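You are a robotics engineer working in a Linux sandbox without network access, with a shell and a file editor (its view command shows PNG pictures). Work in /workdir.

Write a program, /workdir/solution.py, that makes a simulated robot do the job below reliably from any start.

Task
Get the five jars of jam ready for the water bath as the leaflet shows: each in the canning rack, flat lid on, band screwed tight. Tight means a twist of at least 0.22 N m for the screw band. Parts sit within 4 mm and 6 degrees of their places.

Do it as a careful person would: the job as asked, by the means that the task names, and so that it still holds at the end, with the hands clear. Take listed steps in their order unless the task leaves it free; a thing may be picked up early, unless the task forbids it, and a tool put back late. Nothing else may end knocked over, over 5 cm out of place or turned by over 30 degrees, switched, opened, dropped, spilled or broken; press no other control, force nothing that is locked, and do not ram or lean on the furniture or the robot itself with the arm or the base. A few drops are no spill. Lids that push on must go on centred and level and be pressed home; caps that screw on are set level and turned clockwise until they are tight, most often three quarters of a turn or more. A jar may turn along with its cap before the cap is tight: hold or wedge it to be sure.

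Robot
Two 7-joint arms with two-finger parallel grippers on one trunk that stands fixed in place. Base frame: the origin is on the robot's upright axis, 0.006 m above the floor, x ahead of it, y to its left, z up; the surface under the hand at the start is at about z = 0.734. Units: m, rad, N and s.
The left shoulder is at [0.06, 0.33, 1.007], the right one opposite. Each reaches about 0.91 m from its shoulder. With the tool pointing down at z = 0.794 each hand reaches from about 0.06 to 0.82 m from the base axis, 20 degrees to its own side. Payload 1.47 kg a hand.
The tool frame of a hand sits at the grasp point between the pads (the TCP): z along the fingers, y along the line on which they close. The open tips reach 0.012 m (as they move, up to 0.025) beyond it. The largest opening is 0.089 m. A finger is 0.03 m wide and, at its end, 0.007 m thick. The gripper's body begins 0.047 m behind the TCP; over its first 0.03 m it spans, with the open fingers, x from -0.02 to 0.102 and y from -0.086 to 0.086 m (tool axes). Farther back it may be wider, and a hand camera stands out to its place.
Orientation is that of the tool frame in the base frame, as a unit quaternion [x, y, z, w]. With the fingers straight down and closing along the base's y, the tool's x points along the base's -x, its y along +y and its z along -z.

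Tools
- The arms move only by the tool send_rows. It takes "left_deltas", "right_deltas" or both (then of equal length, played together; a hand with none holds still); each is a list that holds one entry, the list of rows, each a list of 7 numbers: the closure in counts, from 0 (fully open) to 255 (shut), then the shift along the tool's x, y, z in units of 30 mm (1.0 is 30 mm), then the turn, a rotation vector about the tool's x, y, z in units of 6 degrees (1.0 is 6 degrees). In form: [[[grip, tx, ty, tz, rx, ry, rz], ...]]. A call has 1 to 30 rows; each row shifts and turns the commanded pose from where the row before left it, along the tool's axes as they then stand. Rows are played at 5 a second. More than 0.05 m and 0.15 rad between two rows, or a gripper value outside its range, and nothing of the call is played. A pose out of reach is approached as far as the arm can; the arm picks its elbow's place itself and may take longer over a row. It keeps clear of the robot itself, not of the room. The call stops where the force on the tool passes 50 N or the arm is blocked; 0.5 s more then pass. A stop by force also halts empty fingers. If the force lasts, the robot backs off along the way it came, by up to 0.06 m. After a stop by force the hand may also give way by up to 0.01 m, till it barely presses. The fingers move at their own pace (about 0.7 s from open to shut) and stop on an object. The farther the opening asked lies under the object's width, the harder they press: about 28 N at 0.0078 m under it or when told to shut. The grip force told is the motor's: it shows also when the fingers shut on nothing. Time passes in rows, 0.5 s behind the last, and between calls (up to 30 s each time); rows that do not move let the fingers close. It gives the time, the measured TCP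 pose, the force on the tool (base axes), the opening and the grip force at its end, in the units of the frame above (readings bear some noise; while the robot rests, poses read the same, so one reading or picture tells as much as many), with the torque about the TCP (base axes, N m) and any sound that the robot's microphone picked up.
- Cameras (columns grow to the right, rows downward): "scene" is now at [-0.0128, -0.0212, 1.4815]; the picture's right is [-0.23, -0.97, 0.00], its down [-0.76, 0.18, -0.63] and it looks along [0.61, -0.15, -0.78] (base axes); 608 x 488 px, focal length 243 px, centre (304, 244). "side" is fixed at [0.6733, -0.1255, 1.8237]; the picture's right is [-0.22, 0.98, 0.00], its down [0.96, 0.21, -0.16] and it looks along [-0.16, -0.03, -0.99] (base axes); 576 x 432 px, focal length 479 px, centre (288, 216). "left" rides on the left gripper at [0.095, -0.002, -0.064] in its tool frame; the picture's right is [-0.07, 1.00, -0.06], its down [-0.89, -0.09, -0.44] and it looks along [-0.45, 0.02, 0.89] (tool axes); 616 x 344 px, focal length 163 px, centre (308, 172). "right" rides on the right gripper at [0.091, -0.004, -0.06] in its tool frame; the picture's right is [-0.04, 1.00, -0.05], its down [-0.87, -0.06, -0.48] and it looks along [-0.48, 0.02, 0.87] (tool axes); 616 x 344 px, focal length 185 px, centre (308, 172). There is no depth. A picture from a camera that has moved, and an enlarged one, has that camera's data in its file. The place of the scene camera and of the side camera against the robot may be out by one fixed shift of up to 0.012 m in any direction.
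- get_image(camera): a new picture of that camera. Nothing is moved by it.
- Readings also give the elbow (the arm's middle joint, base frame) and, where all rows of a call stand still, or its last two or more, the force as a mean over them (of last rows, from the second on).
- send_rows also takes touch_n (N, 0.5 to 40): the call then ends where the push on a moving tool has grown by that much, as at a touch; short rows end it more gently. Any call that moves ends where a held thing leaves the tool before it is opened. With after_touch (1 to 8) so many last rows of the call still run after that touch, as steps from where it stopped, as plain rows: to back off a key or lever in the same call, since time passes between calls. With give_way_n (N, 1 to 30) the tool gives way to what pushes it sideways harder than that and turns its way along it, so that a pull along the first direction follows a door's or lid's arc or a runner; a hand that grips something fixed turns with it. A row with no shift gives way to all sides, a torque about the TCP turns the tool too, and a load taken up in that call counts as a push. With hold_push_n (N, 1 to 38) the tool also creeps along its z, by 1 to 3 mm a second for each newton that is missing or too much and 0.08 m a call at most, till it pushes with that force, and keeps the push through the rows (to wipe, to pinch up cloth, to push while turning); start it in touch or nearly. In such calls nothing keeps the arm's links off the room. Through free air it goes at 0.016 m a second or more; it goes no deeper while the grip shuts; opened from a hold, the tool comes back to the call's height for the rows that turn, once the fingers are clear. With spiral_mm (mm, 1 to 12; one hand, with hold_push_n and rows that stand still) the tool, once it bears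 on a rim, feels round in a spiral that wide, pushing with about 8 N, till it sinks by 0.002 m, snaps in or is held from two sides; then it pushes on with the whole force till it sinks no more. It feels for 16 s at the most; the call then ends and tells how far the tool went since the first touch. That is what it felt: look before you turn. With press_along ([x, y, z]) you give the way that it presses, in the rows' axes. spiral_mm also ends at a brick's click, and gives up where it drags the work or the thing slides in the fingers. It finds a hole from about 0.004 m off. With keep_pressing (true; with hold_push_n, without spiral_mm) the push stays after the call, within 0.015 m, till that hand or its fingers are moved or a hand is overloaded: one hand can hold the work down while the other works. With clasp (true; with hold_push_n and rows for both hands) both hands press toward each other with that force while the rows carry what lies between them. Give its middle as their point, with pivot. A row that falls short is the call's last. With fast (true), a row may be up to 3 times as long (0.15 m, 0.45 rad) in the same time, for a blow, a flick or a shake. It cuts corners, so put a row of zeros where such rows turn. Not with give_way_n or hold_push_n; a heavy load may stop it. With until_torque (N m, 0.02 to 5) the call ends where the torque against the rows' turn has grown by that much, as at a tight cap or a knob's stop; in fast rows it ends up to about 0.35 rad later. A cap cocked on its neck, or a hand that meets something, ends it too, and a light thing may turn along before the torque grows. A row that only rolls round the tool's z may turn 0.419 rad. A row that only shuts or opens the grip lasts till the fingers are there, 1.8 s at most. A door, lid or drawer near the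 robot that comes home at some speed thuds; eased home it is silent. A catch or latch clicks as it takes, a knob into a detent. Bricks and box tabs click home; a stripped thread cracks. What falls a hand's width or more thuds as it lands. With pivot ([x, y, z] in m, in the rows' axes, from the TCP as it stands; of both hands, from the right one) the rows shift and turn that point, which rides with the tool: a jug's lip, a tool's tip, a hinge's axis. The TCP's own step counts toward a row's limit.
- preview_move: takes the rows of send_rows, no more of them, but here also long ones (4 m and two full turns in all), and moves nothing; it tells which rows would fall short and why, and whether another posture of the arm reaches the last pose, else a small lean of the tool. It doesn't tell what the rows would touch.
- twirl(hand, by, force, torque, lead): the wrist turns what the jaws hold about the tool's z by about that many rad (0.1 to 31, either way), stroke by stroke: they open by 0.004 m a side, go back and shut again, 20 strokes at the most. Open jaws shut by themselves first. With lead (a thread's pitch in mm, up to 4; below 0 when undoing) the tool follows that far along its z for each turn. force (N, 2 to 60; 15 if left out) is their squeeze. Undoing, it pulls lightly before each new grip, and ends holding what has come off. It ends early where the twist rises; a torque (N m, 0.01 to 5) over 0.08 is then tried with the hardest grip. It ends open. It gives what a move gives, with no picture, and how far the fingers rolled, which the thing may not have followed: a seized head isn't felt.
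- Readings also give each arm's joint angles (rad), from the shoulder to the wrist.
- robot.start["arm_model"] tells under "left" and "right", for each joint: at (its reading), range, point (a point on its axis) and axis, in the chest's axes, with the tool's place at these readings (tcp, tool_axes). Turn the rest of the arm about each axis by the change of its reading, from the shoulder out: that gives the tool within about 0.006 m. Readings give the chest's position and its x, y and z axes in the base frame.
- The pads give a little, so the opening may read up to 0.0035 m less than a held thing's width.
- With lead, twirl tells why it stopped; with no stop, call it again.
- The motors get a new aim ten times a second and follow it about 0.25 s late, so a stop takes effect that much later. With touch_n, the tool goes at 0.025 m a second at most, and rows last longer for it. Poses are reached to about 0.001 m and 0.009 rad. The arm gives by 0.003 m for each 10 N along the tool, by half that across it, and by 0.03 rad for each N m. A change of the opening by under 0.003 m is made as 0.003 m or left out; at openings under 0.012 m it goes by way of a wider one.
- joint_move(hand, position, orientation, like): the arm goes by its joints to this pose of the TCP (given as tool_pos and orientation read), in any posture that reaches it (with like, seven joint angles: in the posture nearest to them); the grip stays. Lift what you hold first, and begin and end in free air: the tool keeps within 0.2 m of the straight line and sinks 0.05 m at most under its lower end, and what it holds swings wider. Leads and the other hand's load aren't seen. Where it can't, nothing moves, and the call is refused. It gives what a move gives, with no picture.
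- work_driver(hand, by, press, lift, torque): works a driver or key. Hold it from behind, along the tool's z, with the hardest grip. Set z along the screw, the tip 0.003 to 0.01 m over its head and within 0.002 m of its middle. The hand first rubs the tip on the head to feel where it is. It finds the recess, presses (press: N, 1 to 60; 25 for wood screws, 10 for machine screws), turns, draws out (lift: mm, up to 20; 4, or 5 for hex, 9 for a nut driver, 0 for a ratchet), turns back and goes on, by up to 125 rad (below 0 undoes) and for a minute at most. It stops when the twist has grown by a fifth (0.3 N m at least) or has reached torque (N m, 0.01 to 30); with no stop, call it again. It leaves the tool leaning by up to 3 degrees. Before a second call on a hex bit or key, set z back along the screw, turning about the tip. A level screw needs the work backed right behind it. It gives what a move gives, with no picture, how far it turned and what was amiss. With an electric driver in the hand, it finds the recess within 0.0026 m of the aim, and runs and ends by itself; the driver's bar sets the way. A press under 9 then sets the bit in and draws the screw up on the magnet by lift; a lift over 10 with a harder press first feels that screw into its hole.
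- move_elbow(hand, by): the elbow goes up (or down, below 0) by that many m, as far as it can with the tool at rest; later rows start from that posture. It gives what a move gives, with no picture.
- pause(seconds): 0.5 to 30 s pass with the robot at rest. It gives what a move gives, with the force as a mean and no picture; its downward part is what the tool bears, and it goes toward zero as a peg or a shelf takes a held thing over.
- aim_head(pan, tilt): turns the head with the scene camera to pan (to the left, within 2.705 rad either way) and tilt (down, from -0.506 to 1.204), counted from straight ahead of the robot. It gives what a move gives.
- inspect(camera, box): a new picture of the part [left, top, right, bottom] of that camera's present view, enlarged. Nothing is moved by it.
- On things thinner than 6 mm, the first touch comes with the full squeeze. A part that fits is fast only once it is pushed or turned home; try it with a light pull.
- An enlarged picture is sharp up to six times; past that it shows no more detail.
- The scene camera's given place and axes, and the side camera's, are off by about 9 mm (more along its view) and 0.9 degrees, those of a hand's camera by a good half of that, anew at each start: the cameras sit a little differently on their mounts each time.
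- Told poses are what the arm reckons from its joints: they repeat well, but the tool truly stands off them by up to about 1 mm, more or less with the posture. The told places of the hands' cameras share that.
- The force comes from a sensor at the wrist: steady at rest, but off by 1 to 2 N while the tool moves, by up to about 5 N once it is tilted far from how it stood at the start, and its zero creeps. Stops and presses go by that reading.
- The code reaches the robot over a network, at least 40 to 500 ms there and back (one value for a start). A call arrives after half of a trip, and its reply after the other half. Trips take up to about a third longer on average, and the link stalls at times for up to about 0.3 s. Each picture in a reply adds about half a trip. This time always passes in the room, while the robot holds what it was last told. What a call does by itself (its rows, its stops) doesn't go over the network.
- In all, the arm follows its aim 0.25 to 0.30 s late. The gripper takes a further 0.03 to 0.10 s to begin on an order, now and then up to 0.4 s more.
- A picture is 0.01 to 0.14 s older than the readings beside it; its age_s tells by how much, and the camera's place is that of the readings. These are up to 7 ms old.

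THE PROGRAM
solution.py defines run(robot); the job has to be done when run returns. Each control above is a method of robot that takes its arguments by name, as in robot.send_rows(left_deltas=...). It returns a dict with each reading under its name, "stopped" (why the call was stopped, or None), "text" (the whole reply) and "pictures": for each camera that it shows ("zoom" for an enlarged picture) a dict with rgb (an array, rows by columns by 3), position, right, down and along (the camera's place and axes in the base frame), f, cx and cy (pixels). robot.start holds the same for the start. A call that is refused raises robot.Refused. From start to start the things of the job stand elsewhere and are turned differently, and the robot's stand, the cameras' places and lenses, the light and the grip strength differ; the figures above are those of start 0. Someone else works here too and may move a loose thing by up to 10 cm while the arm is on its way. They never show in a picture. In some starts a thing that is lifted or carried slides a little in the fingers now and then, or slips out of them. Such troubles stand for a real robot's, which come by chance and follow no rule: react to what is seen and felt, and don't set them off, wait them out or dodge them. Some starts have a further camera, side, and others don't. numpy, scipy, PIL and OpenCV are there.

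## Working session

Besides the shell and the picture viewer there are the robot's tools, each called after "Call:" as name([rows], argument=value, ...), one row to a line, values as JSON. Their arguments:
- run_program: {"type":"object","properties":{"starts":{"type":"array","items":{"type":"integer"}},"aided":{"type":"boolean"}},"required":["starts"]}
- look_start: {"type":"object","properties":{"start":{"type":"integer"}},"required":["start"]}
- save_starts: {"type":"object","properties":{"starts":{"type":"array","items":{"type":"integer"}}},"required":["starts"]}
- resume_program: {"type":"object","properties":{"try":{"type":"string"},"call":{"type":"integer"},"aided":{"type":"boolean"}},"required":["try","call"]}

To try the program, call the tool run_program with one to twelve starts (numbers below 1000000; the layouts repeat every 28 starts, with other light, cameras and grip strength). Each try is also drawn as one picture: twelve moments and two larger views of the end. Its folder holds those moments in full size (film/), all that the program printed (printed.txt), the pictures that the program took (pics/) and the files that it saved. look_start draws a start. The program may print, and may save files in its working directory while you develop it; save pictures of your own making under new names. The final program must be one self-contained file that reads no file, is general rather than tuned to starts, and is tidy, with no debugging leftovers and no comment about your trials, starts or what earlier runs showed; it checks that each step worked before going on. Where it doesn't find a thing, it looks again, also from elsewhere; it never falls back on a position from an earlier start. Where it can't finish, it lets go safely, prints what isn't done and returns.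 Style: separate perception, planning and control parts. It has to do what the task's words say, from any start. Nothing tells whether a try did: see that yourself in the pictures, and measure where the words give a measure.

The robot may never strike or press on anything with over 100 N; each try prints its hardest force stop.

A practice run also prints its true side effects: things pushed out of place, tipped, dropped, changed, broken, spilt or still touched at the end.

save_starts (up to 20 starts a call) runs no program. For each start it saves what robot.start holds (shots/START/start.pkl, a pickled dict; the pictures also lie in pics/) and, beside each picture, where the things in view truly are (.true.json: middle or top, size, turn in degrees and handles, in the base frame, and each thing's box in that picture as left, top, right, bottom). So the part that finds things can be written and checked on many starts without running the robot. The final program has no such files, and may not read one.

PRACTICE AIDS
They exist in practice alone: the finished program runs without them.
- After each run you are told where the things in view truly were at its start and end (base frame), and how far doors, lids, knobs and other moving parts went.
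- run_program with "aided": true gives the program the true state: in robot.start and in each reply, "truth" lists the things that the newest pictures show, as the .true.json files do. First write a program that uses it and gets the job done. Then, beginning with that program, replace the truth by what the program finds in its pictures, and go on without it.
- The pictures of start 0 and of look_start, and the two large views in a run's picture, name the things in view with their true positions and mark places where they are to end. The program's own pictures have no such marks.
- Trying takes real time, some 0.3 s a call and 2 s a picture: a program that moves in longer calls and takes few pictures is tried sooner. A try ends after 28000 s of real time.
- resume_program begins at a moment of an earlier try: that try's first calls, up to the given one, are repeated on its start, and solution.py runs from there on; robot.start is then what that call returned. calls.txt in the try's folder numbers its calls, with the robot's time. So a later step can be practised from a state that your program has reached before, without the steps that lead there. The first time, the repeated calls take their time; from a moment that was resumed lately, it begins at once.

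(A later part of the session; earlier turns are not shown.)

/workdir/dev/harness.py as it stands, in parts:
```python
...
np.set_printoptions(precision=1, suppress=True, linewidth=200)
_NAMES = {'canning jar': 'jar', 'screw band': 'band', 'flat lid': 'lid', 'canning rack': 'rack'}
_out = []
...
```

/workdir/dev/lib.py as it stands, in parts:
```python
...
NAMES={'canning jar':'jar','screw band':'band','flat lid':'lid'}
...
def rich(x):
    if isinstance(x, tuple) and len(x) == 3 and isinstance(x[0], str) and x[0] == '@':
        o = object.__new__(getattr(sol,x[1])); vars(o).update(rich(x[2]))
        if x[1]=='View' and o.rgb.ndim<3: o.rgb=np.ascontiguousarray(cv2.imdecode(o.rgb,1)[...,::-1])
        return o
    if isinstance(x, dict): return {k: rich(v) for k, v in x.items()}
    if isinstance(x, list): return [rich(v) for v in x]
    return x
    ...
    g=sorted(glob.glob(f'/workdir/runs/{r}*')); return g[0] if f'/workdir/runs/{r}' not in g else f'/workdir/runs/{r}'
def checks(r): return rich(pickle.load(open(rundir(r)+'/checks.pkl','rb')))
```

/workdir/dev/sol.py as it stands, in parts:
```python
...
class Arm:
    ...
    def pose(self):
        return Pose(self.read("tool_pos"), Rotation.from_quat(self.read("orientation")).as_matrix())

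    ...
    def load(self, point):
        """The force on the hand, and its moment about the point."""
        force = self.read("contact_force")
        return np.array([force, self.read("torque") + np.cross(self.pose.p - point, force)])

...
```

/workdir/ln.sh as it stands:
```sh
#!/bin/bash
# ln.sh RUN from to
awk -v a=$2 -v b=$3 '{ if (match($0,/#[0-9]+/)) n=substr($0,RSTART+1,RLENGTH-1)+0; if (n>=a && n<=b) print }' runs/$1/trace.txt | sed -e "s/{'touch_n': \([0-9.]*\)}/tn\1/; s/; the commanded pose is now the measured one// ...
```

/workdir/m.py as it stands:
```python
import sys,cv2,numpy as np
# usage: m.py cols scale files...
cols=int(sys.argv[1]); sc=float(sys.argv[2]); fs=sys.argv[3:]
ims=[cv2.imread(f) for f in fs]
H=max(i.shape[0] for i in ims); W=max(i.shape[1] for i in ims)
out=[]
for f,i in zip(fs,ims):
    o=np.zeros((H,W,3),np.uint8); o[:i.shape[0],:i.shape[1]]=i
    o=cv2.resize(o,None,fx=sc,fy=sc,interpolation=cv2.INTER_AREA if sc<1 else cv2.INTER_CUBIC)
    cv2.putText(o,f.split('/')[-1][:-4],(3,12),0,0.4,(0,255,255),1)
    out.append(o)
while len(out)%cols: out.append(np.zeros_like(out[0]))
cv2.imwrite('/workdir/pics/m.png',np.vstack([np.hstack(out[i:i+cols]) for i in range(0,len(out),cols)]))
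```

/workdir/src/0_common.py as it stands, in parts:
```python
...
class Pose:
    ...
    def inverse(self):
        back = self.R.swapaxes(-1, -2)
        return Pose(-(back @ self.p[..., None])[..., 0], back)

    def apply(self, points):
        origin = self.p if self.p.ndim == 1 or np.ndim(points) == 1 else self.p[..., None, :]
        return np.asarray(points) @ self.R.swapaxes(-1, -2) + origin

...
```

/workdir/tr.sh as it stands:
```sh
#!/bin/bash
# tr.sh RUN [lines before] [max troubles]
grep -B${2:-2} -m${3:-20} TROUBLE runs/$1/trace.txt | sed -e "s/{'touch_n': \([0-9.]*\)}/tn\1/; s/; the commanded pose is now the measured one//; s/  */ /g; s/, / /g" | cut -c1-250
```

```bash
cd /workdir && grep -il "sound\|crack\|thud\|click" runs/018*/trace.txt; grep -ho "\[('[a-z ]*', '[^]]*\]" runs/018*/trace.txt | sort | uniq -c | sort -rn | head -5; cat > dev/press.py <<'E'
import sys,re,glob,numpy as np
for r in sys.argv[1:]:
  for d in sorted(glob.glob(f'/workdir/runs/{r}*')):
    seq=[]
    for l in open(d+'/trace.txt'):
        if 'bear_down' in l: seq.append(l)
        elif seq:
            g=lambda l,k:np.array(eval(re.search(k+r' (\[[^\]]*\])',l)[1]))
            bad='STOP' in seq[-1]
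            if bad or '-a' in sys.argv:
                q=re.search(r'q (\[[^\]]*\])',seq[-1])[1]
                print(d.split('/')[-1][9:],seq[-1].split()[0],seq[-1].split()[2],'BAD' if bad else 'ok',len(seq),g(seq[-1],'}')[:2],'F',*[g(x,' F').round().astype(int) for x in seq[-3:]],'o',re.search(r' o (\S+ \S+)',seq[-1])[1],re.sub(' +',' ',q))
            seq=[]
E
python dev/press.py 018; python dev/press.py 018_start0 018_start13 018_start6 -a | grep ok
```

```text
runs/018_start2/trace.txt
     63 [('stops so far', '2, the hardest at 73 N')]
     38 [('stops so far', '4, the hardest at 73 N')]
     25 [('stops so far', '6, the hardest at 73 N')]
     19 [('stops so far', '3, the hardest at 73 N')]
     18 [('stops so far', '5, the hardest at 73 N')]
0 #562 l BAD 5 [ 0.6679 -0.1793] F [-2 -3 19] [-1 -4 26] [-2  1  3] o 0.0189 0.0 [ 0.4 1. 0.2 1.2 1.5 0.7 -2.1]
0 #713 l BAD 5 [ 0.6261 -0.2506] F [-2 -6 18] [-2 -7 25] [-2  1  2] o 0.0181 0.0 [ 0.6 1.1 0.2 1. 1.2 0.7 -1.8]
0 #739 l BAD 6 [ 0.6692 -0.1779] F [ 0 -5 24] [-1 -4 30] [-2  1  3] o 0.0181 0.2 [ 0.4 1. 0.2 1.2 1.5 0.7 -2.1]
0 #764 l BAD 5 [ 0.6249 -0.2491] F [-2 -6 17] [-2 -6 24] [-2  1  3] o 0.0181 0.4 [ 0.6 1.1 0.2 1. 1.2 0.7 -1.9]
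0 #790 l BAD 6 [ 0.6695 -0.1775] F [-2 -3 24] [ 0 -4 28] [-2  1  4] o 0.0181 0.1 [ 0.4 1. 0.2 1.2 1.5 0.7 -2.1]
0 #815 l BAD 6 [ 0.6257 -0.249 ] F [-1 -7 22] [-4 -6 28] [-2  1  3] o 0.0181 0.0 [ 0.6 1.1 0.2 1. 1.2 0.7 -1.8]
10 #474 l BAD 6 [ 0.693  -0.0731] F [-2 -4 27] [-1 -4 33] [0 1 3] o 0.018 0.0 [ 0.2 1.1 0.2 1.2 1.2 1. -2.1]
13 #644 l BAD 5 [ 0.6644 -0.1781] F [-1 -5 19] [-2 -5 26] [0 0 2] o 0.0188 0.2 [ 0.4 1.1 0.2 1.1 1.3 0.8 -2. ]
13 #810 l BAD 5 [ 0.599  -0.2265] F [-1 -5 18] [-1 -7 25] [0 1 1] o 0.0184 0.1 [ 0.5 1. 0.2 1.3 1.3 0.7 -2. ]
13 #834 l BAD 5 [ 0.6622 -0.1779] F [ 1 -4 18] [ 0 -4 24] [0 0 1] o 0.0184 0.2 [ 0.4 1. 0.2 1.2 1.5 0.7 -2.1]
13 #904 l BAD 6 [ 0.6026 -0.2251] F [-3 -6 24] [-4 -7 30] [-2  1  3] o 0.0184 0.1 [ 0.5 1.1 0.2 1.1 1.1 0.9 -1.9]
13 #929 l BAD 7 [ 0.6661 -0.1784] F [-2 -7 28] [-2 -7 31] [0 2 2] o 0.018 0.1 [ 0.4 1.1 0.2 1. 1.2 0.8 -1.9]
15 #702 r BAD 6 [0.6667 0.0995] F [-1  6 27] [-3  6 33] [-1 -1  3] o 0.018 0.0 [ 0.3 0.9 0.2 1.3 1.2 0.9 -2. ]
0 #588 l ok 7 [ 0.619  -0.1154] F [-5 -2 35] [-2 -3 36] [-3 -1 38] o 0.0192 0.1 [ 0.3 0.9 0.2 1.5 1.4 0.9 -2.2]
0 #630 l ok 7 [ 0.5454 -0.1469] F [-5 -1 35] [-5 -1 37] [-3 -1 37] o 0.0192 0.8 [ 0.3 0.9 0.2 1.4 1.2 1.1 -2.2]
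0 #670 l ok 7 [ 0.5499 -0.2311] F [-7 -3 34] [-5 -4 36] [-5 -3 38] o 0.0216 2.0 [ 0.5 1. 0.2 1.1 1.1 1. -2. ]
13 #670 l ok 7 [ 0.6366 -0.102 ] F [ 0 -4 33] [-1 -4 36] [-2 -2 38] o 0.0188 0.0 [ 0.3 0.8 0.2 1.6 1.6 0.7 -2.3]
13 #703 l ok 7 [ 0.5667 -0.1038] F [-4 -2 34] [-4 -3 36] [-3 -2 38] o 0.0192 1.0 [ 0.3 0.9 0.2 1.4 1.2 1.2 -2.2]
13 #748 r ok 7 [ 0.5346 -0.2115] F [-2  3 34] [-1  4 36] [-2  2 36] o 0.0188 1.0 [-0.4 0.5 0.2 2.1 1.1 1.3 -2.5]
13 #861 l ok 7 [ 0.6354 -0.1036] F [ 0 -3 32] [ 0 -3 34] [-1 -1 35] o 0.0184 0.7 [ 0.4 0.8 0.2 1.6 1.9 0.6 -2.4]
13 #954 l ok 7 [ 0.6031 -0.2248] F [-4 -6 28] [-4 -5 31] [-2 -5 32] o 0.0184 0.3 [ 0.5 1.1 0.2 1.1 1.1 0.9 -1.9]
6 #618 l ok 7 [0.7218 0.004 ] F [-2 -9 32] [-2 -7 35] [-2 -6 37] o 0.0196 1.4 [ 0.1 1. 0.2 1.1 1.1 1.1 -2. ]
6 #660 l ok 7 [0.5867 0.0641] F [-2 -4 34] [-1 -4 37] [-2 -3 37] o 0.0192 0.0 [-0. 0.6 0.2 1.9 1.3 1.1 -2.4]
6 #728 r ok 7 [ 0.583  -0.0616] F [-2  3 34] [-4  2 37] [-1  2 36] o 0.0192 0.5 [-0. 0.7 0.2 1.7 1.2 1.2 -2.3]
6 #783 l ok 7 [ 0.6627 -0.0631] F [ 0 -6 32] [-2 -4 36] [-3 -2 38] o 0.0192 0.6 [ 0.2 0.9 0.2 1.4 1.3 1. -2.1]
```

```bash
cd /workdir && ./ln.sh 018_start13 668 679 330 | sed 's/tighten>//; s/\[(.stops so far.*//; s/q \[[^]]*\]//'; grep -i -B3 "sound\|thud" runs/018_start2/trace.txt | cut -c1-420
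```

```text
#668 t1070 l hold_down>bear_down 4 {'hold_push_n': 32.3} [0.6364 -0.102 0.8324] F [-0.5 -4.1 33.1] T [-0.73 -0.01 -0.06] R [66.6 -0.1] o 0.0188 0.4  [('left_still pressing with' 32.3) ('stops so far' 1)]
#669 t1072 l hold_down>bear_down 4 {'hold_push_n': 34.0} [0.6365 -0.1018 0.8323] F [-0.6 -3.8 36.3] T [-0.78 -0.03 -0.06] R [66.9 -0. ] o 0.0188 0.2  [('left_still pressing with' 34) ('stops so far' 1)]
#670 t1073 l hold_down>bear_down 4 {'hold_push_n': 34.0} [0.6366 -0.102 0.8324] F [-1.7 -1.7 37.9] T [-0.75 -0.1 -0.13] R [66.4 0.3] o 0.0188 0.0  [('left_still pressing with' 34) ('stops so far' 1)]
 STROKE start (-71.0 288.0)
#672 t1075 r twist>settle>move 2 [0.6427 -0.1267 0.819] F [0.2 0.1 -0.2] T [0.01 0.03 -0.02] R [-23.2 -0.4] o 0.0616 0.1  OTHER F [-1.8 -1.6 38.1] T [-0.74 -0.09 -0.1] [('left_still pressing with' 34) ('stops so far' 1)]
#673 t1076 r twist>settle>move 2 [0.6417 -0.1262 0.8191] F [0.1 0.0 -0.5] T [0.04 0.04 -0.03] R [-22.9 0.3] o 0.0616 0.0  OTHER F [-1.6 -1.8 37.9] T [-0.76 -0.09 -0.1] [('left_still pressing with' 34) ('stops so far' 1)]
#674 t1078 r twist>grip 1 [0.6425 -0.1261 0.8195] F [2.7 0.2 0.3] T [0.06 0.08 -0.03] R [-22.9 0.2] o 0.0528 27.5  OTHER F [-1.8 -1.7 38.1] T [-0.73 -0.11 -0.09] [('left_still pressing with' 34) ('stops so far' 1)]
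#675 t1079 r twist>swing 4 [0.6425 -0.1267 0.8196] F [1.3 -0.8 0.8] T [0.08 -0.06 -0.01] R [-23. 0.1] o 0.0528 27.8  STOP:stopped in row 4 (left hand): the force on the tool passed its limit at 73 N (the readings are from after the stop) 
#676 t1080 r grip 1 [0.6424 -0.1264 0.8189] F [0.2 -0.1 -0.4] T [0.06 0.05 -0.02] R [-23. 0.1] o 0.062 0.2  
#677 t1082 l move 6 [0.6369 -0.1022 0.8501] F [0.3 0.6 -0.3] T [-0.07 0.02 -0.07] R [66.2 0.2] o 0.0188 0.1  
#678 t1083 l move 3 [0.6298 -0.0638 0.8536] F [0.3 0.5 0.0] T [-0.04 0.03 -0.06] R [66.2 0.2] o 0.0188 0.0  
#679 t1085 l move 6 [0.619 -0.004 0.9133] F [0.3 0.2 -0.3] T [-0.06 0.02 -0.06] R [66.2 0.3] o 0.0188 0.1  
#52 t73 l pick>grip 1  [0.5868, 0.3132, 0.8081] F [-0.2, 0.3, 0.3] T [-0.06, -0.03, 0.0] R [0.2 0.2] o 0.054 27.4 q [ 0.   0.4  0.   2.   0.   0.7 -0.7]   
#53 t75 l pick>rise>move 9  [0.5865, 0.3134, 0.9174] F [-0.4, 0.5, -1.8] T [-0.08, -0.07, 0.0] R [0.2 0.2] o 0.054 27.9 q [ 0.   0.2  0.   1.9  0.   1.  -0.7]   
   #54 fit put>bring>check_held>check>look jar [586.5 313.3 926.3] moved [-0.3 -0.1 -0.3] tilt 0.3 score 0.55 jar | ERR [ 0.4  0.3 -1.3] tilt 0 yaw 141 jar 141.0
#55 t77 l put>bring>travel>go joint_move  [0.5623, 0.0293, 0.9183] F [0.2, 0.5, 0.7] T [-0.06, 0.05, 0.0] R [-0.1 -0.2] o 0.0 17.1 q [ 0.5  0.4 -0.   1.6 -0.   1.1 -0.6]  STOP:stopped (left hand): the held thing left the tool; the commanded pose is now the measured one [('heard', 'thud')]
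```

```bash
cd /workdir && ./ln.sh 018_start2 56 66 260 | sed 's/\[(.stops so far.*//; s/q \[[^]]*\]//'; ls runs/018_start2/pics | grep png | sed -n 18,34p | tr '\n' ' '; echo; ./tr.sh 018_start8 3 5 | sed 's/q \[[^]]*\]//' | cut -c1-220 | tail -14
```

```text
#56 t78 l let_go>grip 1 [0.5619 0.0298 0.9182] F [0.0 0.2 0.1] T [-0.03 0.0 0.0] R [-0.1 -0.2] o 0.01 0.1  
#57 t81 l let_go>park>travel>go joint_move [0.3299 0.3804 1.1204] F [-0.1 0.8 -0.1] T [-0.12 -0.02 0.0] R [0.4 0.1] o 0.01 0.1  
== POINT 57 traced_survey ('jar',) real 95
 #58 rack [611.8 -31. 753.7] moved [ 0.4 -0.8 0. ] dyaw -0.2 s 0.980 | ERR [-0.2 -0. -0.1] -0.3
 #61 fit survey>gather jar [455.2 77.4 812.3] moved [-1. 0. -1.8] tilt 0.2 score 0.71 jar | ERR [ 0.1 -0.6 1.7] tilt 0 yaw -90 jar -90.0
 #62 fit survey>gather jar [705.5 391.5 816.9] moved [-5.1 -3.2 2.8] tilt 1.1 score 0.61 jar | ERR [ 0. -2.8 -1.7] tilt 0 yaw 95 jar 95.0
 #63 fit survey>gather jar [624.7 136.4 811.3] moved [-0.2 -0.1 -2.8] tilt 0.3 score 0.65 jar | ERR [-0.4 -1.6 0.7] tilt 0 yaw -36 jar -36.0
 #65 fit survey>gather jar [ 442.8 -100.9 811.8] moved [-1.7 0.1 -2.3] tilt 0.1 score 0.70 jar | ERR [0.8 1.1 1.2] tilt 0 yaw -10 jar -10.0
037_zoom.png 040_zoom.png 041_zoom.png 042_scene.png 043_zoom.png 044_zoom.png 045_zoom.png 046_zoom.png 047_zoom.png 048_zoom.png 049_zoom.png 053_zoom.png 057_zoom.png 061_zoom.png 064_zoom.png 069_zoom.png 070_scene.png 
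#163 t283 l pick>grip 1 [0.6899 0.374 0.7902] F [-0.2 -0.6 0.1] T [0.09 -0.03 0.01] R [ 0.1 -0.1] o 0.057 28.1  
#164 t286 l pick>rise>move 9 [0.6903 0.3743 0.9055] F [-0.2 -0.4 -2.3] T [0.04 -0.03 0.01] R [ 0.1 -0.1] o 0.057 27.3  
 #165 fit put>bring>check_held>check>look jar [690.5 374.6 918.1] moved [ 0.4 -0.5 0.2] tilt 0.3 score 0.53 None | ERR [-0.3 -0.3 -0.5] tilt 1 yaw 109 jar 109.0
!! TROUBLE #165 there is no clear way for the left hand
--
#187 t330 l pick>grip 1 [0.6907 0.3744 0.79] F [-0.3 -0.2 0.0] T [-0.01 -0.02 0.02] R [0. 0.4] o 0.057 27.4  
#188 t332 l pick>rise>move 9 [0.6906 0.3746 0.905] F [-0.2 -0.5 -2.1] T [0.06 -0.03 0.01] R [0. 0.4] o 0.057 27.3  
 #189 fit put>bring>check_held>check>look jar [690.5 374.6 917.4] moved [-0.4 -0.7 -0.1] tilt 0.4 score 0.54 None | ERR [-0.6 -0.2 -1.2] tilt 0 yaw 109 jar 109.0
!! TROUBLE #189 there is no clear way for the left hand
--
 #210 fit pick>check>look jar [689.5 375.8 802.3] moved [ 0.3 -0. -0. ] tilt 0.5 score 0.53 None | ERR [ 0.2 0.7 -1.3] tilt 0 yaw 109 jar 109.0
#211 t376 l pick>grip 1 [0.6895 0.3758 0.7919] F [-0.1 -0.5 0.2] T [0.06 0.01 0.01] R [-0.2 0.1] o 0.057 28.2  
#212 t378 l pick>rise>move 9 [0.6902 0.3759 0.847] F [-0.5 -0.4 0.0] T [0.04 -0.06 0.01] R [-0.2 0.3] o 0.0 22.6  STOP:stopped in row 4 (left hand): the held thing left the tool 
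!! TROUBLE #212 stopped in row 4 (left hand): the held thing left the tool
```

```bash
cd /workdir && ./tr.sh 018_start6 4 8 | sed 's/q \[[^]]*\]//; s/T \[[^]]*\]//; s/\[(.stops so far.*//' | cut -c1-200
```

```text
 #145 fit pick>check>look jar [750.3 283.4 818. ] moved [ 2.7 2.9 -4. ] tilt 0.3 score 0.76 jar | ERR [0.4 0.6 0.1] tilt 0 yaw 80 jar 80.0
#146 t239 l pick>travel>go joint_move [0.7462 0.2786 0.9182] F [-0.2 0.4 0.6]  R [16.3 -0.1] o 0.0764 0.2  
#147 t243 l pick>approach>feel 13 tn4.0 [0.7464 0.2786 0.857] F [-0.2 0.7 0.8]  R [16.3 -0.2] o 0.0764 0.1  
 #148 fit pick>check>look jar [760.5 301.4 819.3] moved [10.2 18. 1.3] tilt 4.3 score 0.11 None | ERR [ 6.2 89.4 1.5] tilt 0 yaw 83 jar 83.0
!! TROUBLE #148 the jar isn't where it should be
--
#265 t429 r pick>settle>move 2 [0.7381 -0.2936 0.8192] F [-0.2 -0.2 -0.1]  R [4.4 2.7] o 0.0712 0.2  
#266 t431 r pick>feel 9 tn3.0 [0.7298 -0.3016 0.7953] F [0.1 0.1 0.0]  R [4.6 2.3] o 0.0712 0.0  
 #267 fit pick>check>look lid [ 733.3 -300. 778.6] moved [-0.2 0.5 0.4] tilt 28.7 score 0.42 lid | ERR [0.6 1.2 6.7] tilt 0 yaw -79 jar 146.0
#268 t434 r pick>grip 1 [0.7307 -0.3011 0.797] F [-0.5 0.9 2.5]  R [4.9 2.4] o 0.0 13.9  
!! TROUBLE #268 the fingers didn't shut on the lid
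--
#308 t498 r pick>settle>move 2 [0.7398 -0.2938 0.8197] F [-0.1 -0.3 0.0]  R [4.6 3. ] o 0.0709 0.0  
#309 t501 r pick>feel 9 tn3.0 [0.7305 -0.3029 0.7965] F [-0.2 -0.3 0.1]  R [4.4 2.9] o 0.0709 0.1  
 #310 fit pick>check>look lid [ 734.9 -301. 777.7] moved [ 0. 0.1 -1.1] tilt 29.2 score 0.42 lid | ERR [0.2 0.2 5.9] tilt 0 yaw -77 jar 146.0
#311 t503 r pick>grip 1 [0.7311 -0.3027 0.797] F [-0.6 1.0 2.6]  R [4.4 2.9] o 0.0 14.1  
!! TROUBLE #311 the fingers didn't shut on the lid
--
#326 t528 r pick>settle>move 2 [0.7424 -0.2962 0.8174] F [-0.2 0.0 0.0]  R [4.1 2.2] o 0.0709 0.0  
#327 t531 r pick>feel 9 tn3.0 [0.7334 -0.3052 0.7944] F [-0.1 -0.2 -0.1]  R [4.1 2.2] o 0.0709 0.1  
 #328 fit pick>check>look lid [ 736.3 -303.1 776.2] moved [-0.4 0. -1.1] tilt 27.3 score 0.41 lid | ERR [-0.4 0.2 4.3] tilt 0 yaw -73 jar 146.0
#329 t533 r pick>grip 1 [0.7336 -0.3046 0.7969] F [-1.4 0.6 3.0]  R [4. 2.] o 0.0 13.7  
!! TROUBLE #329 the fingers didn't shut on the lid
--
#344 t557 r pick>settle>move 2 [0.7486 -0.3012 0.8177] F [0.0 0.0 -0.1]  R [4.3 2.6] o 0.0709 0.0  
#345 t560 r pick>feel 10 tn3.0 [0.7388 -0.3115 0.7942] F [0.0 -0.1 0.0]  R [4.6 2.5] o 0.0709 0.0  
 #346 fit pick>check>look lid [ 742. -309.6 772.8] moved [-0.8 -0.8 -4.1] tilt 20.6 score 0.41 lid | ERR [-1.6 -1. 0.8] tilt 0 yaw -73 jar 146.0
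#347 t562 r pick>grip 1 [0.7397 -0.3094 0.797] F [-1.0 1.6 4.5]  R [4.9 2.6] o 0.0 14.5  
!! TROUBLE #347 the fingers didn't shut on the lid
--
#370 t598 r put>bring>settle>move 3 [0.6574 0.0654 0.9172] F [0.1 -0.2 -0.2]  R [41.1 19.9] o 0.054 19.8  
#371 t599 r put>bring>settle>move 2 [0.658 0.0649 0.9187] F [0.4 -0.3 -0.2]  R [41.1 19.9] o 0.054 19.5  
#372 t603 r put>bring>approach>feel 14 tn4.0 [0.658 0.0672 0.8569] F [0.3 -0.4 -0.1]  R [41.7 19.4] o 0.0536 19.4  STOP:stopped in row 14 (right hand): TOUCH; the commanded pose now lies on the row
#373 t605 r put>bring>approach>feel 3 tn4.0 [0.658 0.0667 0.8558] F [0.4 0.1 0.1]  R [41.3 19.9] o 0.0536 20.3  STOP:stopped in row 3 (right hand): TOUCH; the commanded pose now lies on the row's li
!! TROUBLE #373 the right hand met something on its way
--
#393 t646 r pick>settle>move 2 [0.7563 -0.3219 0.8082] F [0.2 -0.1 -0.1]  R [13.5 -6.2] o 0.0716 0.0  
#394 t648 r pick>feel 8 tn3.0 [0.7538 -0.3205 0.7858] F [0.0 -0.1 -0.2]  R [13.7 -6.7] o 0.0716 0.0  
 #395 fit pick>check>look lid [ 758. -316. 766.9] moved [ 0.2 0.1 -1. ] tilt 20.7 score 0.63 lid | ERR [ 0.3 1.2 -0. ] tilt 23 yaw -76 jar 146.0
#396 t650 r pick>grip 1 [0.7572 -0.3244 0.7945] F [0.8 -3.4 8.4]  R [14.4 -6.3] o 0.0044 18.0  
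!! TROUBLE #396 the fingers didn't shut on the lid
--
== POINT 403 serve_next ('lid',) real 681
#404 t662 r pick>grip 1 [0.3304 -0.3804 1.1195] F [-0.1 0.1 0.0]  R [ 0.3 -0.1] o 0.0709 0.0  
#405 t665 r pick>travel>go joint_move [0.754 -0.284 0.9173] F [-0.4 -0.2 -0.1]  R [13.3 -0.2] o 0.0709 0.0  
 #406 fit pick>check>look lid [ 771.6 -287.4 762.9] moved [12.4 -6.3 -9.9] tilt 1.4 score 0.89 lid | ERR [0.6 1.6 2.8] tilt 0 yaw -52 jar 146.0
!! TROUBLE #406 the right hand has no room at the lid
```

```bash
cd /workdir && ./ln.sh 018_start6 257 265 200 | grep fit; ./ln.sh 018_start6 300 308 200 | grep fit; cat dev/show.py; python dev/show.py 018_start6 260 263 267 303 306; cp pics/m.png pics/a.png; python m.py 2 0.8 runs/018_start2/pics/041_zoom.png runs/018_start2/pics/043_zoom.png; cp pics/m.png pics/b.png
```

```text
 #257 fit put>confirm>look lid [660.8 -79.4 827. ] moved [0.5 0.8 0.1] tilt 0.7 score 0.84 lid | ERR [-0.2 0.6 -0.1] tilt 0 yaw -58 jar 146.0
 #260 fit pick>check>look lid [ 733.5 -299.7 771.8] moved [ 2.3 -1.4 -1. ] tilt 27.5 score 0.87 lid | ERR [ 0.8 1.6 -0.1] tilt 0 yaw -79 jar 146.0
 #263 fit pick>check>look lid [ 733.5 -300.5 778.2] moved [-0. -0.8 6.4] tilt 29.3 score 0.47 lid | ERR [0.8 0.7 6.3] tilt 0 yaw -79 jar 146.0
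 #301 fit put>confirm>look lid [719.8 -11.3 827.1] moved [-0.2 0.2 0.2] tilt 1.2 score 0.72 lid | ERR [-0.2 0.6 -0. ] tilt 0 yaw -88 jar 85.0
 #304 fit pick>check>look lid [ 735. -300.6 771.7] moved [ 2.3 -1.5 -1.1] tilt 27.6 score 0.87 lid | ERR [ 0.3 0.7 -0.2] tilt 0 yaw -77 jar 146.0
 #307 fit pick>check>look lid [ 734.8 -301.1 778.8] moved [-0.1 -0.5 7.1] tilt 30.8 score 0.50 lid | ERR [0.1 0.1 7. ] tilt 0 yaw -77 jar 146.0
# show.py RUN n n n ... : fits at these call numbers (raw view + overlay)
from lib import *
C=checks(sys.argv[1]); ims=[]
for n in sys.argv[2:]:
    for c in C:
        if c['n']==int(n):
            v=c['view']; k=260/max(v.rgb.shape[:2]); ims.append(cv2.resize(v.rgb,None,fx=k,fy=k,interpolation=cv2.INTER_AREA)); ims.append(draw(v,c['part'],n,260))
montage(ims,6 if len(ims)>4 else len(ims))
```

View /workdir/pics/a.png

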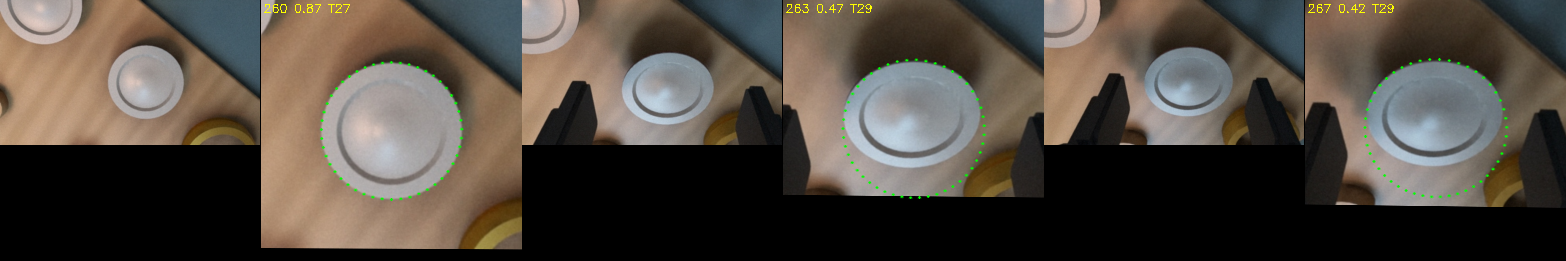

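View /workdir/pics/b.png

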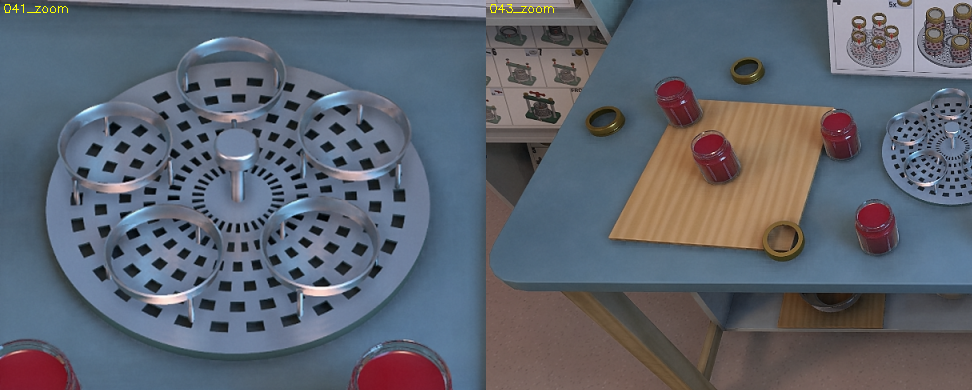

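```bash
cd /workdir && python m.py 2 0.8 runs/018_start2/pics/069_zoom.png runs/018_start2/pics/071_zoom.png; ./tr.sh 018_start9 5 3 | sed 's/q \[[^]]*\]//; s/T \[[^]]*\]//; s/\[(.stops so far.*//' | cut -c1-190;  ./tr.sh 018_start15 2 4 | cut -c1-200; ./tr.sh 018_start12 3 1 | cut -c1-200
```

```text
 #447 fit screw>bring>check_held>check>look band [421.8 49.6 830.9] moved [-0.6 1. 0.7] tilt 0.7 score 0.71 band | ERR [ 0.7 0.6 -0.4] tilt 1 yaw -93 jar -163.0
#448 t763 l screw>bring>settle>move 2 [0.4229 0.0493 0.8401] F [-0.4 -0.2 -0.5]  R [-0.9 0. ] o 0.0542 28.0  
#449 t764 l screw>bring>settle>move 2 [0.4228 0.0492 0.84] F [-0.6 -0.2 -0.7]  R [-0.9 0. ] o 0.0542 27.5  
#450 t766 l screw>bring>feel 26 tn3.0 [0.4224 0.049 0.8326] F [0.0 -0.3 -0.6]  R [-0.9 0. ] o 0.0542 27.8  STOP:stopped in row 10 (left hand): TOUCH; the commanded pose now lies on the row's
#451 t768 l screw>bring>feel 19 tn3.0 [0.4227 0.0489 0.8326] F [0.0 -0.1 -0.3]  R [-0.9 0. ] o 0.0542 27.7  STOP:stopped in row 4 (left hand): TOUCH; the commanded pose now lies on the row's
!! TROUBLE #451 the band doesn't go over the jar's neck
--
 #482 fit screw>bring>check_held>check>look band [421.9 51. 830.5] moved [-0.4 1.3 0.9] tilt 0.6 score 0.69 band | ERR [ 0.8 1. -0.8] tilt 1 yaw -162 jar -163.0
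#483 t828 l screw>bring>settle>move 2 [0.4226 0.0492 0.8405] F [-0.1 -0.2 -0.4]  R [0.8 0.6] o 0.0552 28.0  
#484 t830 l screw>bring>settle>move 2 [0.4224 0.0482 0.8405] F [-0.2 -0.1 -0.8]  R [0.3 0.4] o 0.0552 28.0  
#485 t832 l screw>bring>feel 27 tn3.0 [0.4234 0.0484 0.8329] F [0.1 -0.3 -0.2]  R [0.3 0.4] o 0.0552 27.2  STOP:stopped in row 10 (left hand): TOUCH; the commanded pose now lies on the row's
#486 t834 l screw>bring>feel 19 tn3.0 [0.4233 0.0484 0.8329] F [0.0 -0.2 -0.2]  R [0.3 0.4] o 0.0552 27.7  STOP:stopped in row 4 (left hand): TOUCH; the commanded pose now lies on the row's 
!! TROUBLE #486 the band doesn't go over the jar's neck
--
 #515 fit screw>bring>check_held>check>look band [422.9 49.1 830.7] moved [-0.1 0.3 0.4] tilt 0.5 score 0.72 band | ERR [ 0.9 0.2 -0.6] tilt 0 yaw -161 jar -163.0
#516 t891 l screw>bring>settle>move 2 [0.4233 0.0488 0.8403] F [-0.1 -0.1 -0.6]  R [ 0.8 -0.3] o 0.0552 27.3  
#517 t892 l screw>bring>settle>move 2 [0.4226 0.0479 0.8398] F [-0.2 0.0 -0.4]  R [-0.1 -0.1] o 0.0552 27.9  
#518 t895 l screw>bring>feel 26 tn3.0 [0.4232 0.0472 0.8329] F [-0.1 -0.1 -0.4]  R [-0.1 -0.1] o 0.0552 27.5  STOP:stopped in row 10 (left hand): TOUCH; the commanded pose now lies on the ro
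#519 t896 l screw>bring>feel 19 tn3.0 [0.4221 0.0475 0.8327] F [-0.2 -0.1 -0.7]  R [-0.1 -0.1] o 0.0552 28.0  STOP:stopped in row 3 (left hand): TOUCH; the commanded pose now lies on the row
!! TROUBLE #519 the band doesn't go over the jar's neck
#153 t229 l pick>rise>move 9 [0.7724 0.3837 0.9162] F [-0.1 0.0 -2.7] T [0.0 0.01 0.0] R [8.2 7.9] o 0.0608 27.7 q [-0.1 0.9 0.1 1. 0.1 1.2 -0.1] 
 #154 fit put>bring>check_held>check>look jar [786.4 383.4 925.8] moved [-0.1 -2.2 0.2] tilt 13.8 score 0.73 jar | ERR [ 0.3 -0.8 -0.4] tilt 14 yaw -25 jar -25.0
!! TROUBLE #154 the left hand has no room at the jar
--
#167 t253 l pick>travel>go joint_move [0.7716 0.3778 0.917] F [-0.2 0.1 -0.2] T [-0.01 -0.03 0.0] R [9.9 4.2] o 0.0781 0.1 q [-0.1 0.8 0. 1.1 0.1 1.1 -0.1] 
 #168 fit pick>check>look jar [784.5 383.1 816.8] moved [ 3.2 5. -4.9] tilt 18.9 score 0.68 jar | ERR [-4.7 -0.2 -3.5] tilt 14 yaw -25 jar -25.0
!! TROUBLE #168 the left hand has no room at the jar
--
#175 t263 l pick>travel>go joint_move [0.7708 0.3769 0.9169] F [0.2 0.2 -0.1] T [-0.02 0.04 0.0] R [10.1 4.1] o 0.0781 0.1 q [-0.1 0.8 0. 1.1 0.1 1.1 -0.1] 
 #176 fit pick>check>look jar [784.6 383.2 817. ] moved [ 3.4 5.2 -4.7] tilt 18.8 score 0.69 jar | ERR [-4.5 -0.1 -3.3] tilt 14 yaw -25 jar -25.0
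!! TROUBLE #176 the left hand has no room at the jar
--
#550 t901 l pick>rise>move 11 [0.6073 0.516 0.9175] F [-0.5 0.4 0.0] T [-0.06 -0.06 -0.02] R [-16.7 -0.1] o 0.0608 27.7 q [-0.2 0.4 -0.1 1.8 -0.3 1. -1.6] 
 #551 fit screw>bring>check_held>check>look band [607.3 522. 906.4] moved [-0.1 0.4 -0.1] tilt 0.2 score 0.76 None | ERR [ 0.3 -1. -0.6] tilt 0 yaw 37 jar -17.0
!! TROUBLE #552 it found no way there; nothing moved
#1 t3 l calibrate>park>travel>go joint_move [0.3298 0.3803 1.1195] F [-0.1 0.1 -0.2] T [0.0 -0.02 0.0] R [ 0.1 -0.3] o 0.0887 0.0 q [-0.2 -0.7 0. 2.2 -0. 1.6 -0.7] 
#2 t7 r calibrate>park>travel>go joint_move [0.3298 -0.38 1.1202] F [0.2 -0.1 -0.3] T [0.01 0.03 0.0] R [ 0.3 -0.1] o 0.0887 0.1 q [-0.2 -0.7 -0. 2.2 -0. 1.6 -0.7] 
#6 t12 l calibrate>travel>go joint_move [0.4754 -0.2163 0.9082] F [-0.1 0.4 0.4] T [-0.05 0.0 0.02] R [-0.1 0.1] o 0.0887 0.0 q [0.9 0.9 0. 0.9 0. 1.3 2.2] 
!! TROUBLE #8 it found no way there; nothing moved
```

View /workdir/pics/m.png

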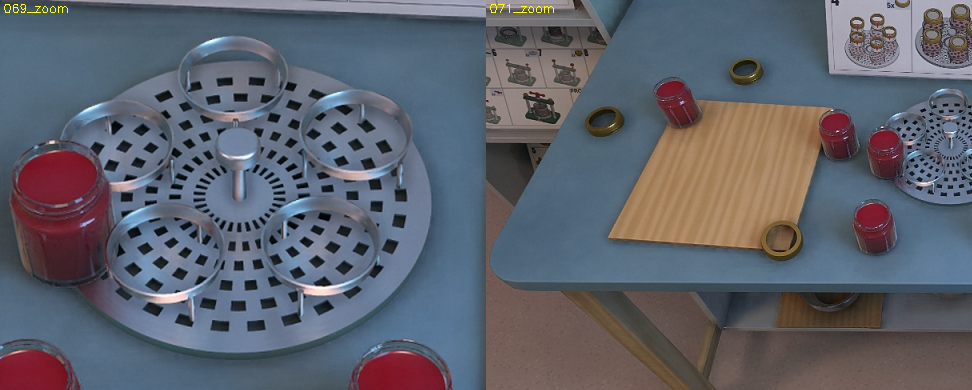

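```bash
cd /workdir && cat > dev/rackmove.py <<'E'
from lib import *
for r in sys.argv[1:]:
  for d in sorted(glob.glob(f'/workdir/runs/{r}*')):
    C=pickle.load(open(d+'/checks.pkl','rb')); last=None; out=[]
    for c in C:
        t=[t for t in c['truth'] or [] if t['name']=='canning rack']
        if t:
            p=np.array(t[0]['centre'][:2])
            if last is not None and np.abs(p-last).max()>5e-4: out.append('#%d %s %s %s'%(c['n'],c['at'].replace('>check>look','').replace('>look','').split('>')[0]+'.'+c['at'].replace('>check>look','').replace('>look','').split('>')[-1],c['part'][2]['kind'],((p-last)*1000).round().astype(int)))
            last=p
    print(d.split('/')[-1][9:],*out,sep=' | ')
E
python dev/rackmove.py 018; grep "fit" runs/018_start9/trace.txt | grep -E "(jar|lid) \[ ?42[0-9]\.[0-9]? +[45][0-9]" | cut -c1-170 | sed 's/  */ /g' | tail -9; ./ln.sh 018_start13 56 67 200 | sed 's/q \[[^]]*\]//; s/T \[[^]]*\]//'
```

```text
0 | #372 screw.regrip band [1 0] | #611 tighten.confirm band [1 1] | #695 tighten.confirm band [1 1] | #800 tighten.tighten band [0 1]
10 | #446 screw.regrip band [1 0] | #524 tighten.confirm band [0 1] | #570 tighten.confirm band [ 0 -1] | #616 tighten.confirm band [1 1] | #657 tighten.confirm band [1 1]
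11 | #587 tighten.confirm band [1 0] | #631 tighten.confirm band [ 0 -1] | #733 tighten.confirm band [1 0]
12
13 | #67 put.confirm jar [1 3] | #500 screw.confirm band [0 1] | #532 screw.regrip band [1 0] | #551 screw.confirm band [ 0 -1] | #686 tighten.tighten band [0 1] | #789 tighten.confirm band [ 1 -1] | #820 tighten.tighten band [0 1] | #939 tighten.tighten band [0 1] | #994 tighten.confirm band [1 1]
15 | #383 screw.regrip band [1 0] | #713 tighten.tighten band [ 0 -1] | #752 tighten.confirm band [0 1] | #799 tighten.confirm band [ 1 -1] | #909 tighten.confirm band [ 0 -1]
2 | #61 survey.gather jar [1 0] | #632 screw.regrip band [ 0 -1] | #650 screw.regrip band [1 0] | #704 tighten.confirm band [0 1] | #811 tighten.confirm band [1 0] | #855 tighten.confirm band [0 1]
5 | #369 screw.regrip band [1 0] | #424 screw.confirm band [ 0 -1] | #490 screw.regrip band [0 1] | #635 tighten.confirm band [1 0] | #685 tighten.confirm band [0 1]
6 | #642 tighten.confirm band [1 1]
7 | #537 tighten.confirm band [1 0] | #707 tighten.confirm band [ 1 -1]
8 | #591 tighten.confirm band [ 0 -1] | #631 tighten.confirm band [1 0] | #674 tighten.confirm band [ 0 -1] | #717 tighten.confirm band [1 0]
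9 | #688 tighten.confirm band [ 0 -1] | #744 tighten.confirm band [1 0] | #794 tighten.confirm band [ 0 -1] | #855 tighten.confirm band [1 1] | #899 tighten.confirm band [ 1 -1]
 #165 fit put>confirm>look jar [422.9 47.4 805.2] moved [-0.2 -0.4 0. ] tilt 0.3 score 0.67 jar | ERR [ 1.1 0.4 -0.8] tilt 0 yaw -162 jar -162.0
 #235 fit put>bring>check_ring>look jar [422. 47.7 805.5] moved [-0.6 0.9 0.3] tilt 0.4 score 0.70 jar | ERR [ 0.2 0.6 -0.5] tilt 0 yaw -162 jar -162.0
 #236 fit put>bring>check_held>check>look lid [424.1 46.4 886.2] moved [0.1 0.1 0.9] tilt 0.6 score 0.65 lid | ERR [ 0.1 -0.6 -1.7] tilt 2 yaw 131 jar -162.0
 #240 fit put>bring>check_held>check>look lid [423.5 42. 809.8] moved [ 1.9 -6. -8.1] tilt 6.9 score 0.71 lid | ERR [ 1.8 -7.1 -10.1] tilt 2 yaw 131 jar -162.0
 #246 fit put>confirm>look lid [420.7 50.7 807. ] moved [-1.3 3. 0.7] tilt 2.2 score 0.82 lid | ERR [-0.3 -1.4 -1.9] tilt 5 yaw 128 jar -163.0
 #443 fit screw>bring>check_ring>look lid [423. 51.1 807.3] moved [2.5 0.3 0.3] tilt 2.8 score 0.87 lid | ERR [ 2. -0.9 -1.6] tilt 5 yaw 128 jar -163.0
 #477 fit screw>bring>check_ring>look lid [422.9 51.1 807.8] moved [-0.9 0.1 0.5] tilt 3.1 score 0.87 lid | ERR [ 1. 0.2 -1.1] tilt 4 yaw 128 jar -163.0
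 #512 fit screw>bring>check_ring>look lid [422.8 51.1 808.6] moved [ 0. -0. 0.8] tilt 2.6 score 0.84 lid | ERR [ 0.8 0.2 -0.3] tilt 4 yaw 129 jar -163.0
 #545 fit screw>bring>check_ring>look lid [422. 50.6 808.3] moved [-0.9 -0.3 -0.3] tilt 2.3 score 0.86 lid | ERR [ 1. 0.7 -0.6] tilt 3 yaw 129 jar -163.0
 #56 rack [ 595.6 -176.6 746.4] moved [0.1 0.4 0. ] dyaw 0.0 s 0.951 | ERR [-0.4 0.4 -0.3] 0.3
 #57 fit put>bring>check_held>check>look jar [ 595.1 -245.2 918.7] moved [0. 0.2 0.1] tilt 0.4 score 0.64 None | ERR [-0. -0.3 1.1] tilt 0 yaw 72 jar 72.0
#58 t76 r put>bring>settle>move 2 [0.5947 -0.2442 0.9094] F [-0.4 -0.1 -1.6]  R [0.6 0.1] o 0.0516 27.6  
#59 t77 r put>bring>settle>move 2 [0.5948 -0.2453 0.9098] F [-0.3 -0.1 -1.6]  R [ 0.2 -0.3] o 0.0516 27.1  
#60 t81 r put>bring>approach>feel 16 tn4.0 [0.5942 -0.2449 0.8329] F [-0.2 0.0 -1.7]  R [0.1 0.4] o 0.0516 28.0  
 #61 fit put>bring>check_held>check>look jar [ 592.4 -247.5 839.7] moved [-1.9 -3.1 -2.2] tilt 2.1 score 0.66 None | ERR [-1.9 -3.6 -2. ] tilt 0 yaw 72 jar 72.0
#62 t82 r put>bring>settle>move 2 [0.5969 -0.2415 0.8358] F [-0.3 -0.3 -1.8]  R [ 1.9 -0.9] o 0.0516 28.0  
#63 t85 r put>bring>feel 19 tn6.0 [0.5972 -0.2415 0.8217] F [-0.2 -0.3 -1.8]  R [ 1.7 -0.9] o 0.0516 28.0  STOP:stopped in row 10 (right hand): TOUCH
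#64 t88 r put>bring>feel 12 tn6.0 [0.5969 -0.2411 0.7998] F [-1.2 0.3 2.8]  R [ 2. -0.4] o 0.0516 27.3  
#65 t90 r put>grip 1 [0.5969 -0.2411 0.7998] F [-0.3 -0.4 0.0]  R [ 2. -0.4] o 0.0608 0.0  
#66 t92 r put>rise>move 9 [0.5963 -0.2416 0.9074] F [-0.4 -0.2 -0.2]  R [ 2. -0.4] o 0.0608 0.0  
 #67 fit put>confirm>look jar [ 597.2 -240.3 806.5] moved [ 2.4 4.1 -1.2] tilt 0.2 score 0.71 jar | ERR [ 0.3 -0.3 -1.1] tilt 0 yaw 72 jar 72.0
```

```bash
cd /workdir && cat > dev/slides.py <<'E'
from lib import *
from collections import defaultdict
E=defaultdict(list)
for r in sys.argv[1:]:
  for d in sorted(glob.glob(f'/workdir/runs/{r}*')):
    C=pickle.load(open(d+'/checks.pkl','rb')); last=None; k=0
    for c in C:
        part=rich(c['part']); pose=rich(c['view'][2]['pose'])
        ts=[t for t in c['truth'] or [] if NAMES.get(t['name'])==part.kind]
        if not ts or 'survey' in c['at']: continue
        t=min(ts,key=lambda t:np.linalg.norm(t['centre']-part.middle))
        loc=pose.inverse().apply(np.array(t['centre']))
        held='check_held' in c['at']
        stage=c['at'].replace('>check>look','').replace('>look','').split('>')[-1]
        if stage=='check_ring': key=stage
        else:
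            k=k+1 if last and last[2]==stage else 0; key=stage+str(k%3 if stage in('pick','check_held') else '')
            if held and last and np.linalg.norm(loc-last[0])>.0019: print(d[-7:],c['n'],key,part.kind,'true change',(pose.R@(loc-last[0]))*1000,'tilt',last[1],t['tilt'],'err',(part.middle-t['centre'])*1000)
            last=(loc,t['tilt'],stage)
        E[part.kind,key].append(np.r_[(part.middle-t['centre'])*1000,np.degrees(part.tilt)-t['tilt'],part.score])
for k,e in sorted(E.items()):
    e=np.array(e); xy=np.hypot(e[:,0],e[:,1]); print(k,len(e),'xy',np.percentile(xy,[50,90,98]).round(1),'z',np.percentile(e[:,2],[2,50,98]).round(1),'tilt',np.percentile(e[:,3],[50,90,98]).round(1),'score',np.percentile(e[:,4],[2,10,50]))
E
python dev/slides.py 018
```

```text
start10 345 check_held1 band true change [ 1.37  0.96 -0.95] tilt 12 1 err [-0.69 -0.74 -0.67]
start13 202 check_held0 jar true change [ 1.41 -1.92 -3.5 ] tilt 0 4 err [0.55 0.21 1.02]
start13 310 check_held0 lid true change [ 1.6  -1.13 -0.  ] tilt 0 0 err [-1.33 -0.47 -0.4 ]
start13 566 check_held1 band true change [1.97 1.88 0.84] tilt 0 0 err [-1.24 -1.49 -0.54]
start15 154 check_held0 jar true change [ 0.42 -2.18 -0.06] tilt 14 14 err [ 0.27 -0.81 -0.38]
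start15 249 check_held0 lid true change [ 1.61 -1.1   1.09] tilt 0 0 err [-0.37 -1.29 -1.78]
_start2 531 check_held1 band true change [-1.91 -0.01  0.48] tilt 0 0 err [ 1.09  0.65 -1.94]
_start5 437 check_held0 band true change [ 1.31  1.54 -0.04] tilt 11 12 err [-0.09 -1.02  0.36]
_start9 365 check_held1 band true change [-0.95 -1.61 -0.5 ] tilt 0 0 err [ 1.71  0.11 -0.82]
_start9 402 check_held0 band true change [ 1.53  1.4  -0.56] tilt 0 0 err [-0.27  1.12 -0.56]
_start9 475 check_held0 band true change [ 1.72  1.21 -0.2 ] tilt 0 0 err [ 0.33  1.16 -1.26]
_start9 478 check_held1 band true change [-1.95 -1.46 -0.14] tilt 0 0 err [ 1.45  0.26 -1.43]
_start9 546 check_held1 band true change [-2.46 -0.41  0.62] tilt 0 0 err [ 1.4  -0.27 -1.68]
('band', 'check_held0') 56 xy [0.8 1.2 1.3] z [-1.8 -1.   0.5] tilt [0.2 0.5 0.7] score [0.67 0.7  0.8 ]
('band', 'check_held1') 55 xy [0.8 1.4 1.7] z [-1.9 -1.  -0. ] tilt [0.4 0.9 1.1] score [0.61 0.63 0.71]
('band', 'check_held2') 55 xy [0.7 1.2 1.6] z [-2.  -0.9  0.3] tilt [0.2 0.6 0.8] score [0.64 0.66 0.72]
('band', 'confirm') 99 xy [0.6 1.4 1.6] z [-1.7 -0.5  0.7] tilt [0.5 0.9 1.1] score [0.75 0.77 0.82]
('band', 'pick0') 57 xy [0.7 1.6 2.1] z [-1.8 -0.8  0.9] tilt [0.4 0.8 0.8] score [0.72 0.79 0.89]
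('band', 'pick1') 57 xy [0.7 1.5 2.4] z [-1.4 -0.8  0.3] tilt [0.4 0.8 0.9] score [0.68 0.76 0.84]
('band', 'pick2') 56 xy [0.7 1.5 2. ] z [-1.6 -0.8  0.3] tilt [0.3 0.6 0.9] score [0.7  0.77 0.86]
('band', 'regrip') 84 xy [0.6 1.3 1.7] z [-2.  -0.9  0.4] tilt [0.5 0.7 0.8] score [0.73 0.74 0.8 ]
('band', 'tighten') 62 xy [0.6 1.2 1.7] z [-1.7 -1.   0.8] tilt [0.8 1.4 2.2] score [0.64 0.69 0.76]
('jar', 'check_held0') 60 xy [0.7 1.5 3.2] z [-1.8 -0.5  0.6] tilt [0.3 0.9 1.6] score [0.51 0.53 0.58]
('jar', 'check_held1') 54 xy [0.8 1.4 2.1] z [-1.9 -0.5  1. ] tilt [0.3 0.6 1.1] score [0.52 0.54 0.6 ]
('jar', 'check_held2') 54 xy [0.7 1.7 3.9] z [-1.9 -0.4  0.4] tilt [0.3 0.6 1.8] score [0.53 0.56 0.6 ]
('jar', 'check_ring') 52 xy [0.9 1.6 2.3] z [-1.5 -0.3  1.7] tilt [0.5 1.  1.9] score [0.53 0.63 0.72]
('jar', 'confirm') 56 xy [0.8 1.4 1.7] z [-1.3 -0.   1.5] tilt [0.5 1.3 3.8] score [0.63 0.65 0.71]
('jar', 'pick0') 65 xy [0.8 1.7 4.5] z [-3.3  0.1  1.1] tilt [0.3 0.5 4.7] score [0.6  0.63 0.68]
('jar', 'pick1') 64 xy [ 0.8  1.7 67.7] z [-2.8 -0.4  0.9] tilt [0.3 0.6 4.7] score [0.23 0.62 0.69]
('jar', 'pick2') 61 xy [0.8 1.5 2.5] z [-1.5 -0.6  0.6] tilt [0.3 0.8 3.8] score [0.48 0.53 0.57]
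('lid', 'check_held0') 52 xy [1.1 1.7 2.2] z [-2.7 -1.8 -0.4] tilt [1.7 2.5 3.3] score [0.57 0.69 0.82]
('lid', 'check_held1') 52 xy [1.2 2.1 2.4] z [-4.4 -1.9 -0.3] tilt [-1.5 -0.6  5.3] score [0.6  0.65 0.75]
('lid', 'check_held2') 51 xy [1.1 1.9 2.5] z [-3.7 -2.  -0.7] tilt [-1.4 -0.1  2.6] score [0.63 0.71 0.8 ]
('lid', 'check_ring') 55 xy [0.8 1.3 1.8] z [-1.1 -0.2  0.6] tilt [0.9 1.6 2.9] score [0.56 0.64 0.81]
('lid', 'confirm') 52 xy [0.8 1.3 1.5] z [-1.9 -0.3  0.3] tilt [0.7 1.5 1.9] score [0.72 0.73 0.82]
('lid', 'pick0') 58 xy [0.8 1.3 1.7] z [-0.9 -0.   1.9] tilt [ 0.6  1.1 27.7] score [0.78 0.82 0.87]
('lid', 'pick1') 57 xy [0.7 1.1 1.4] z [-1.3 -0.5  6.2] tilt [ 0.5  0.7 29.7] score [0.44 0.63 0.83]
('lid', 'pick2') 57 xy [0.7 1.2 1.8] z [-1.7 -0.6  5.7] tilt [ 0.6  0.9 28.5] score [0.41 0.64 0.82]
```

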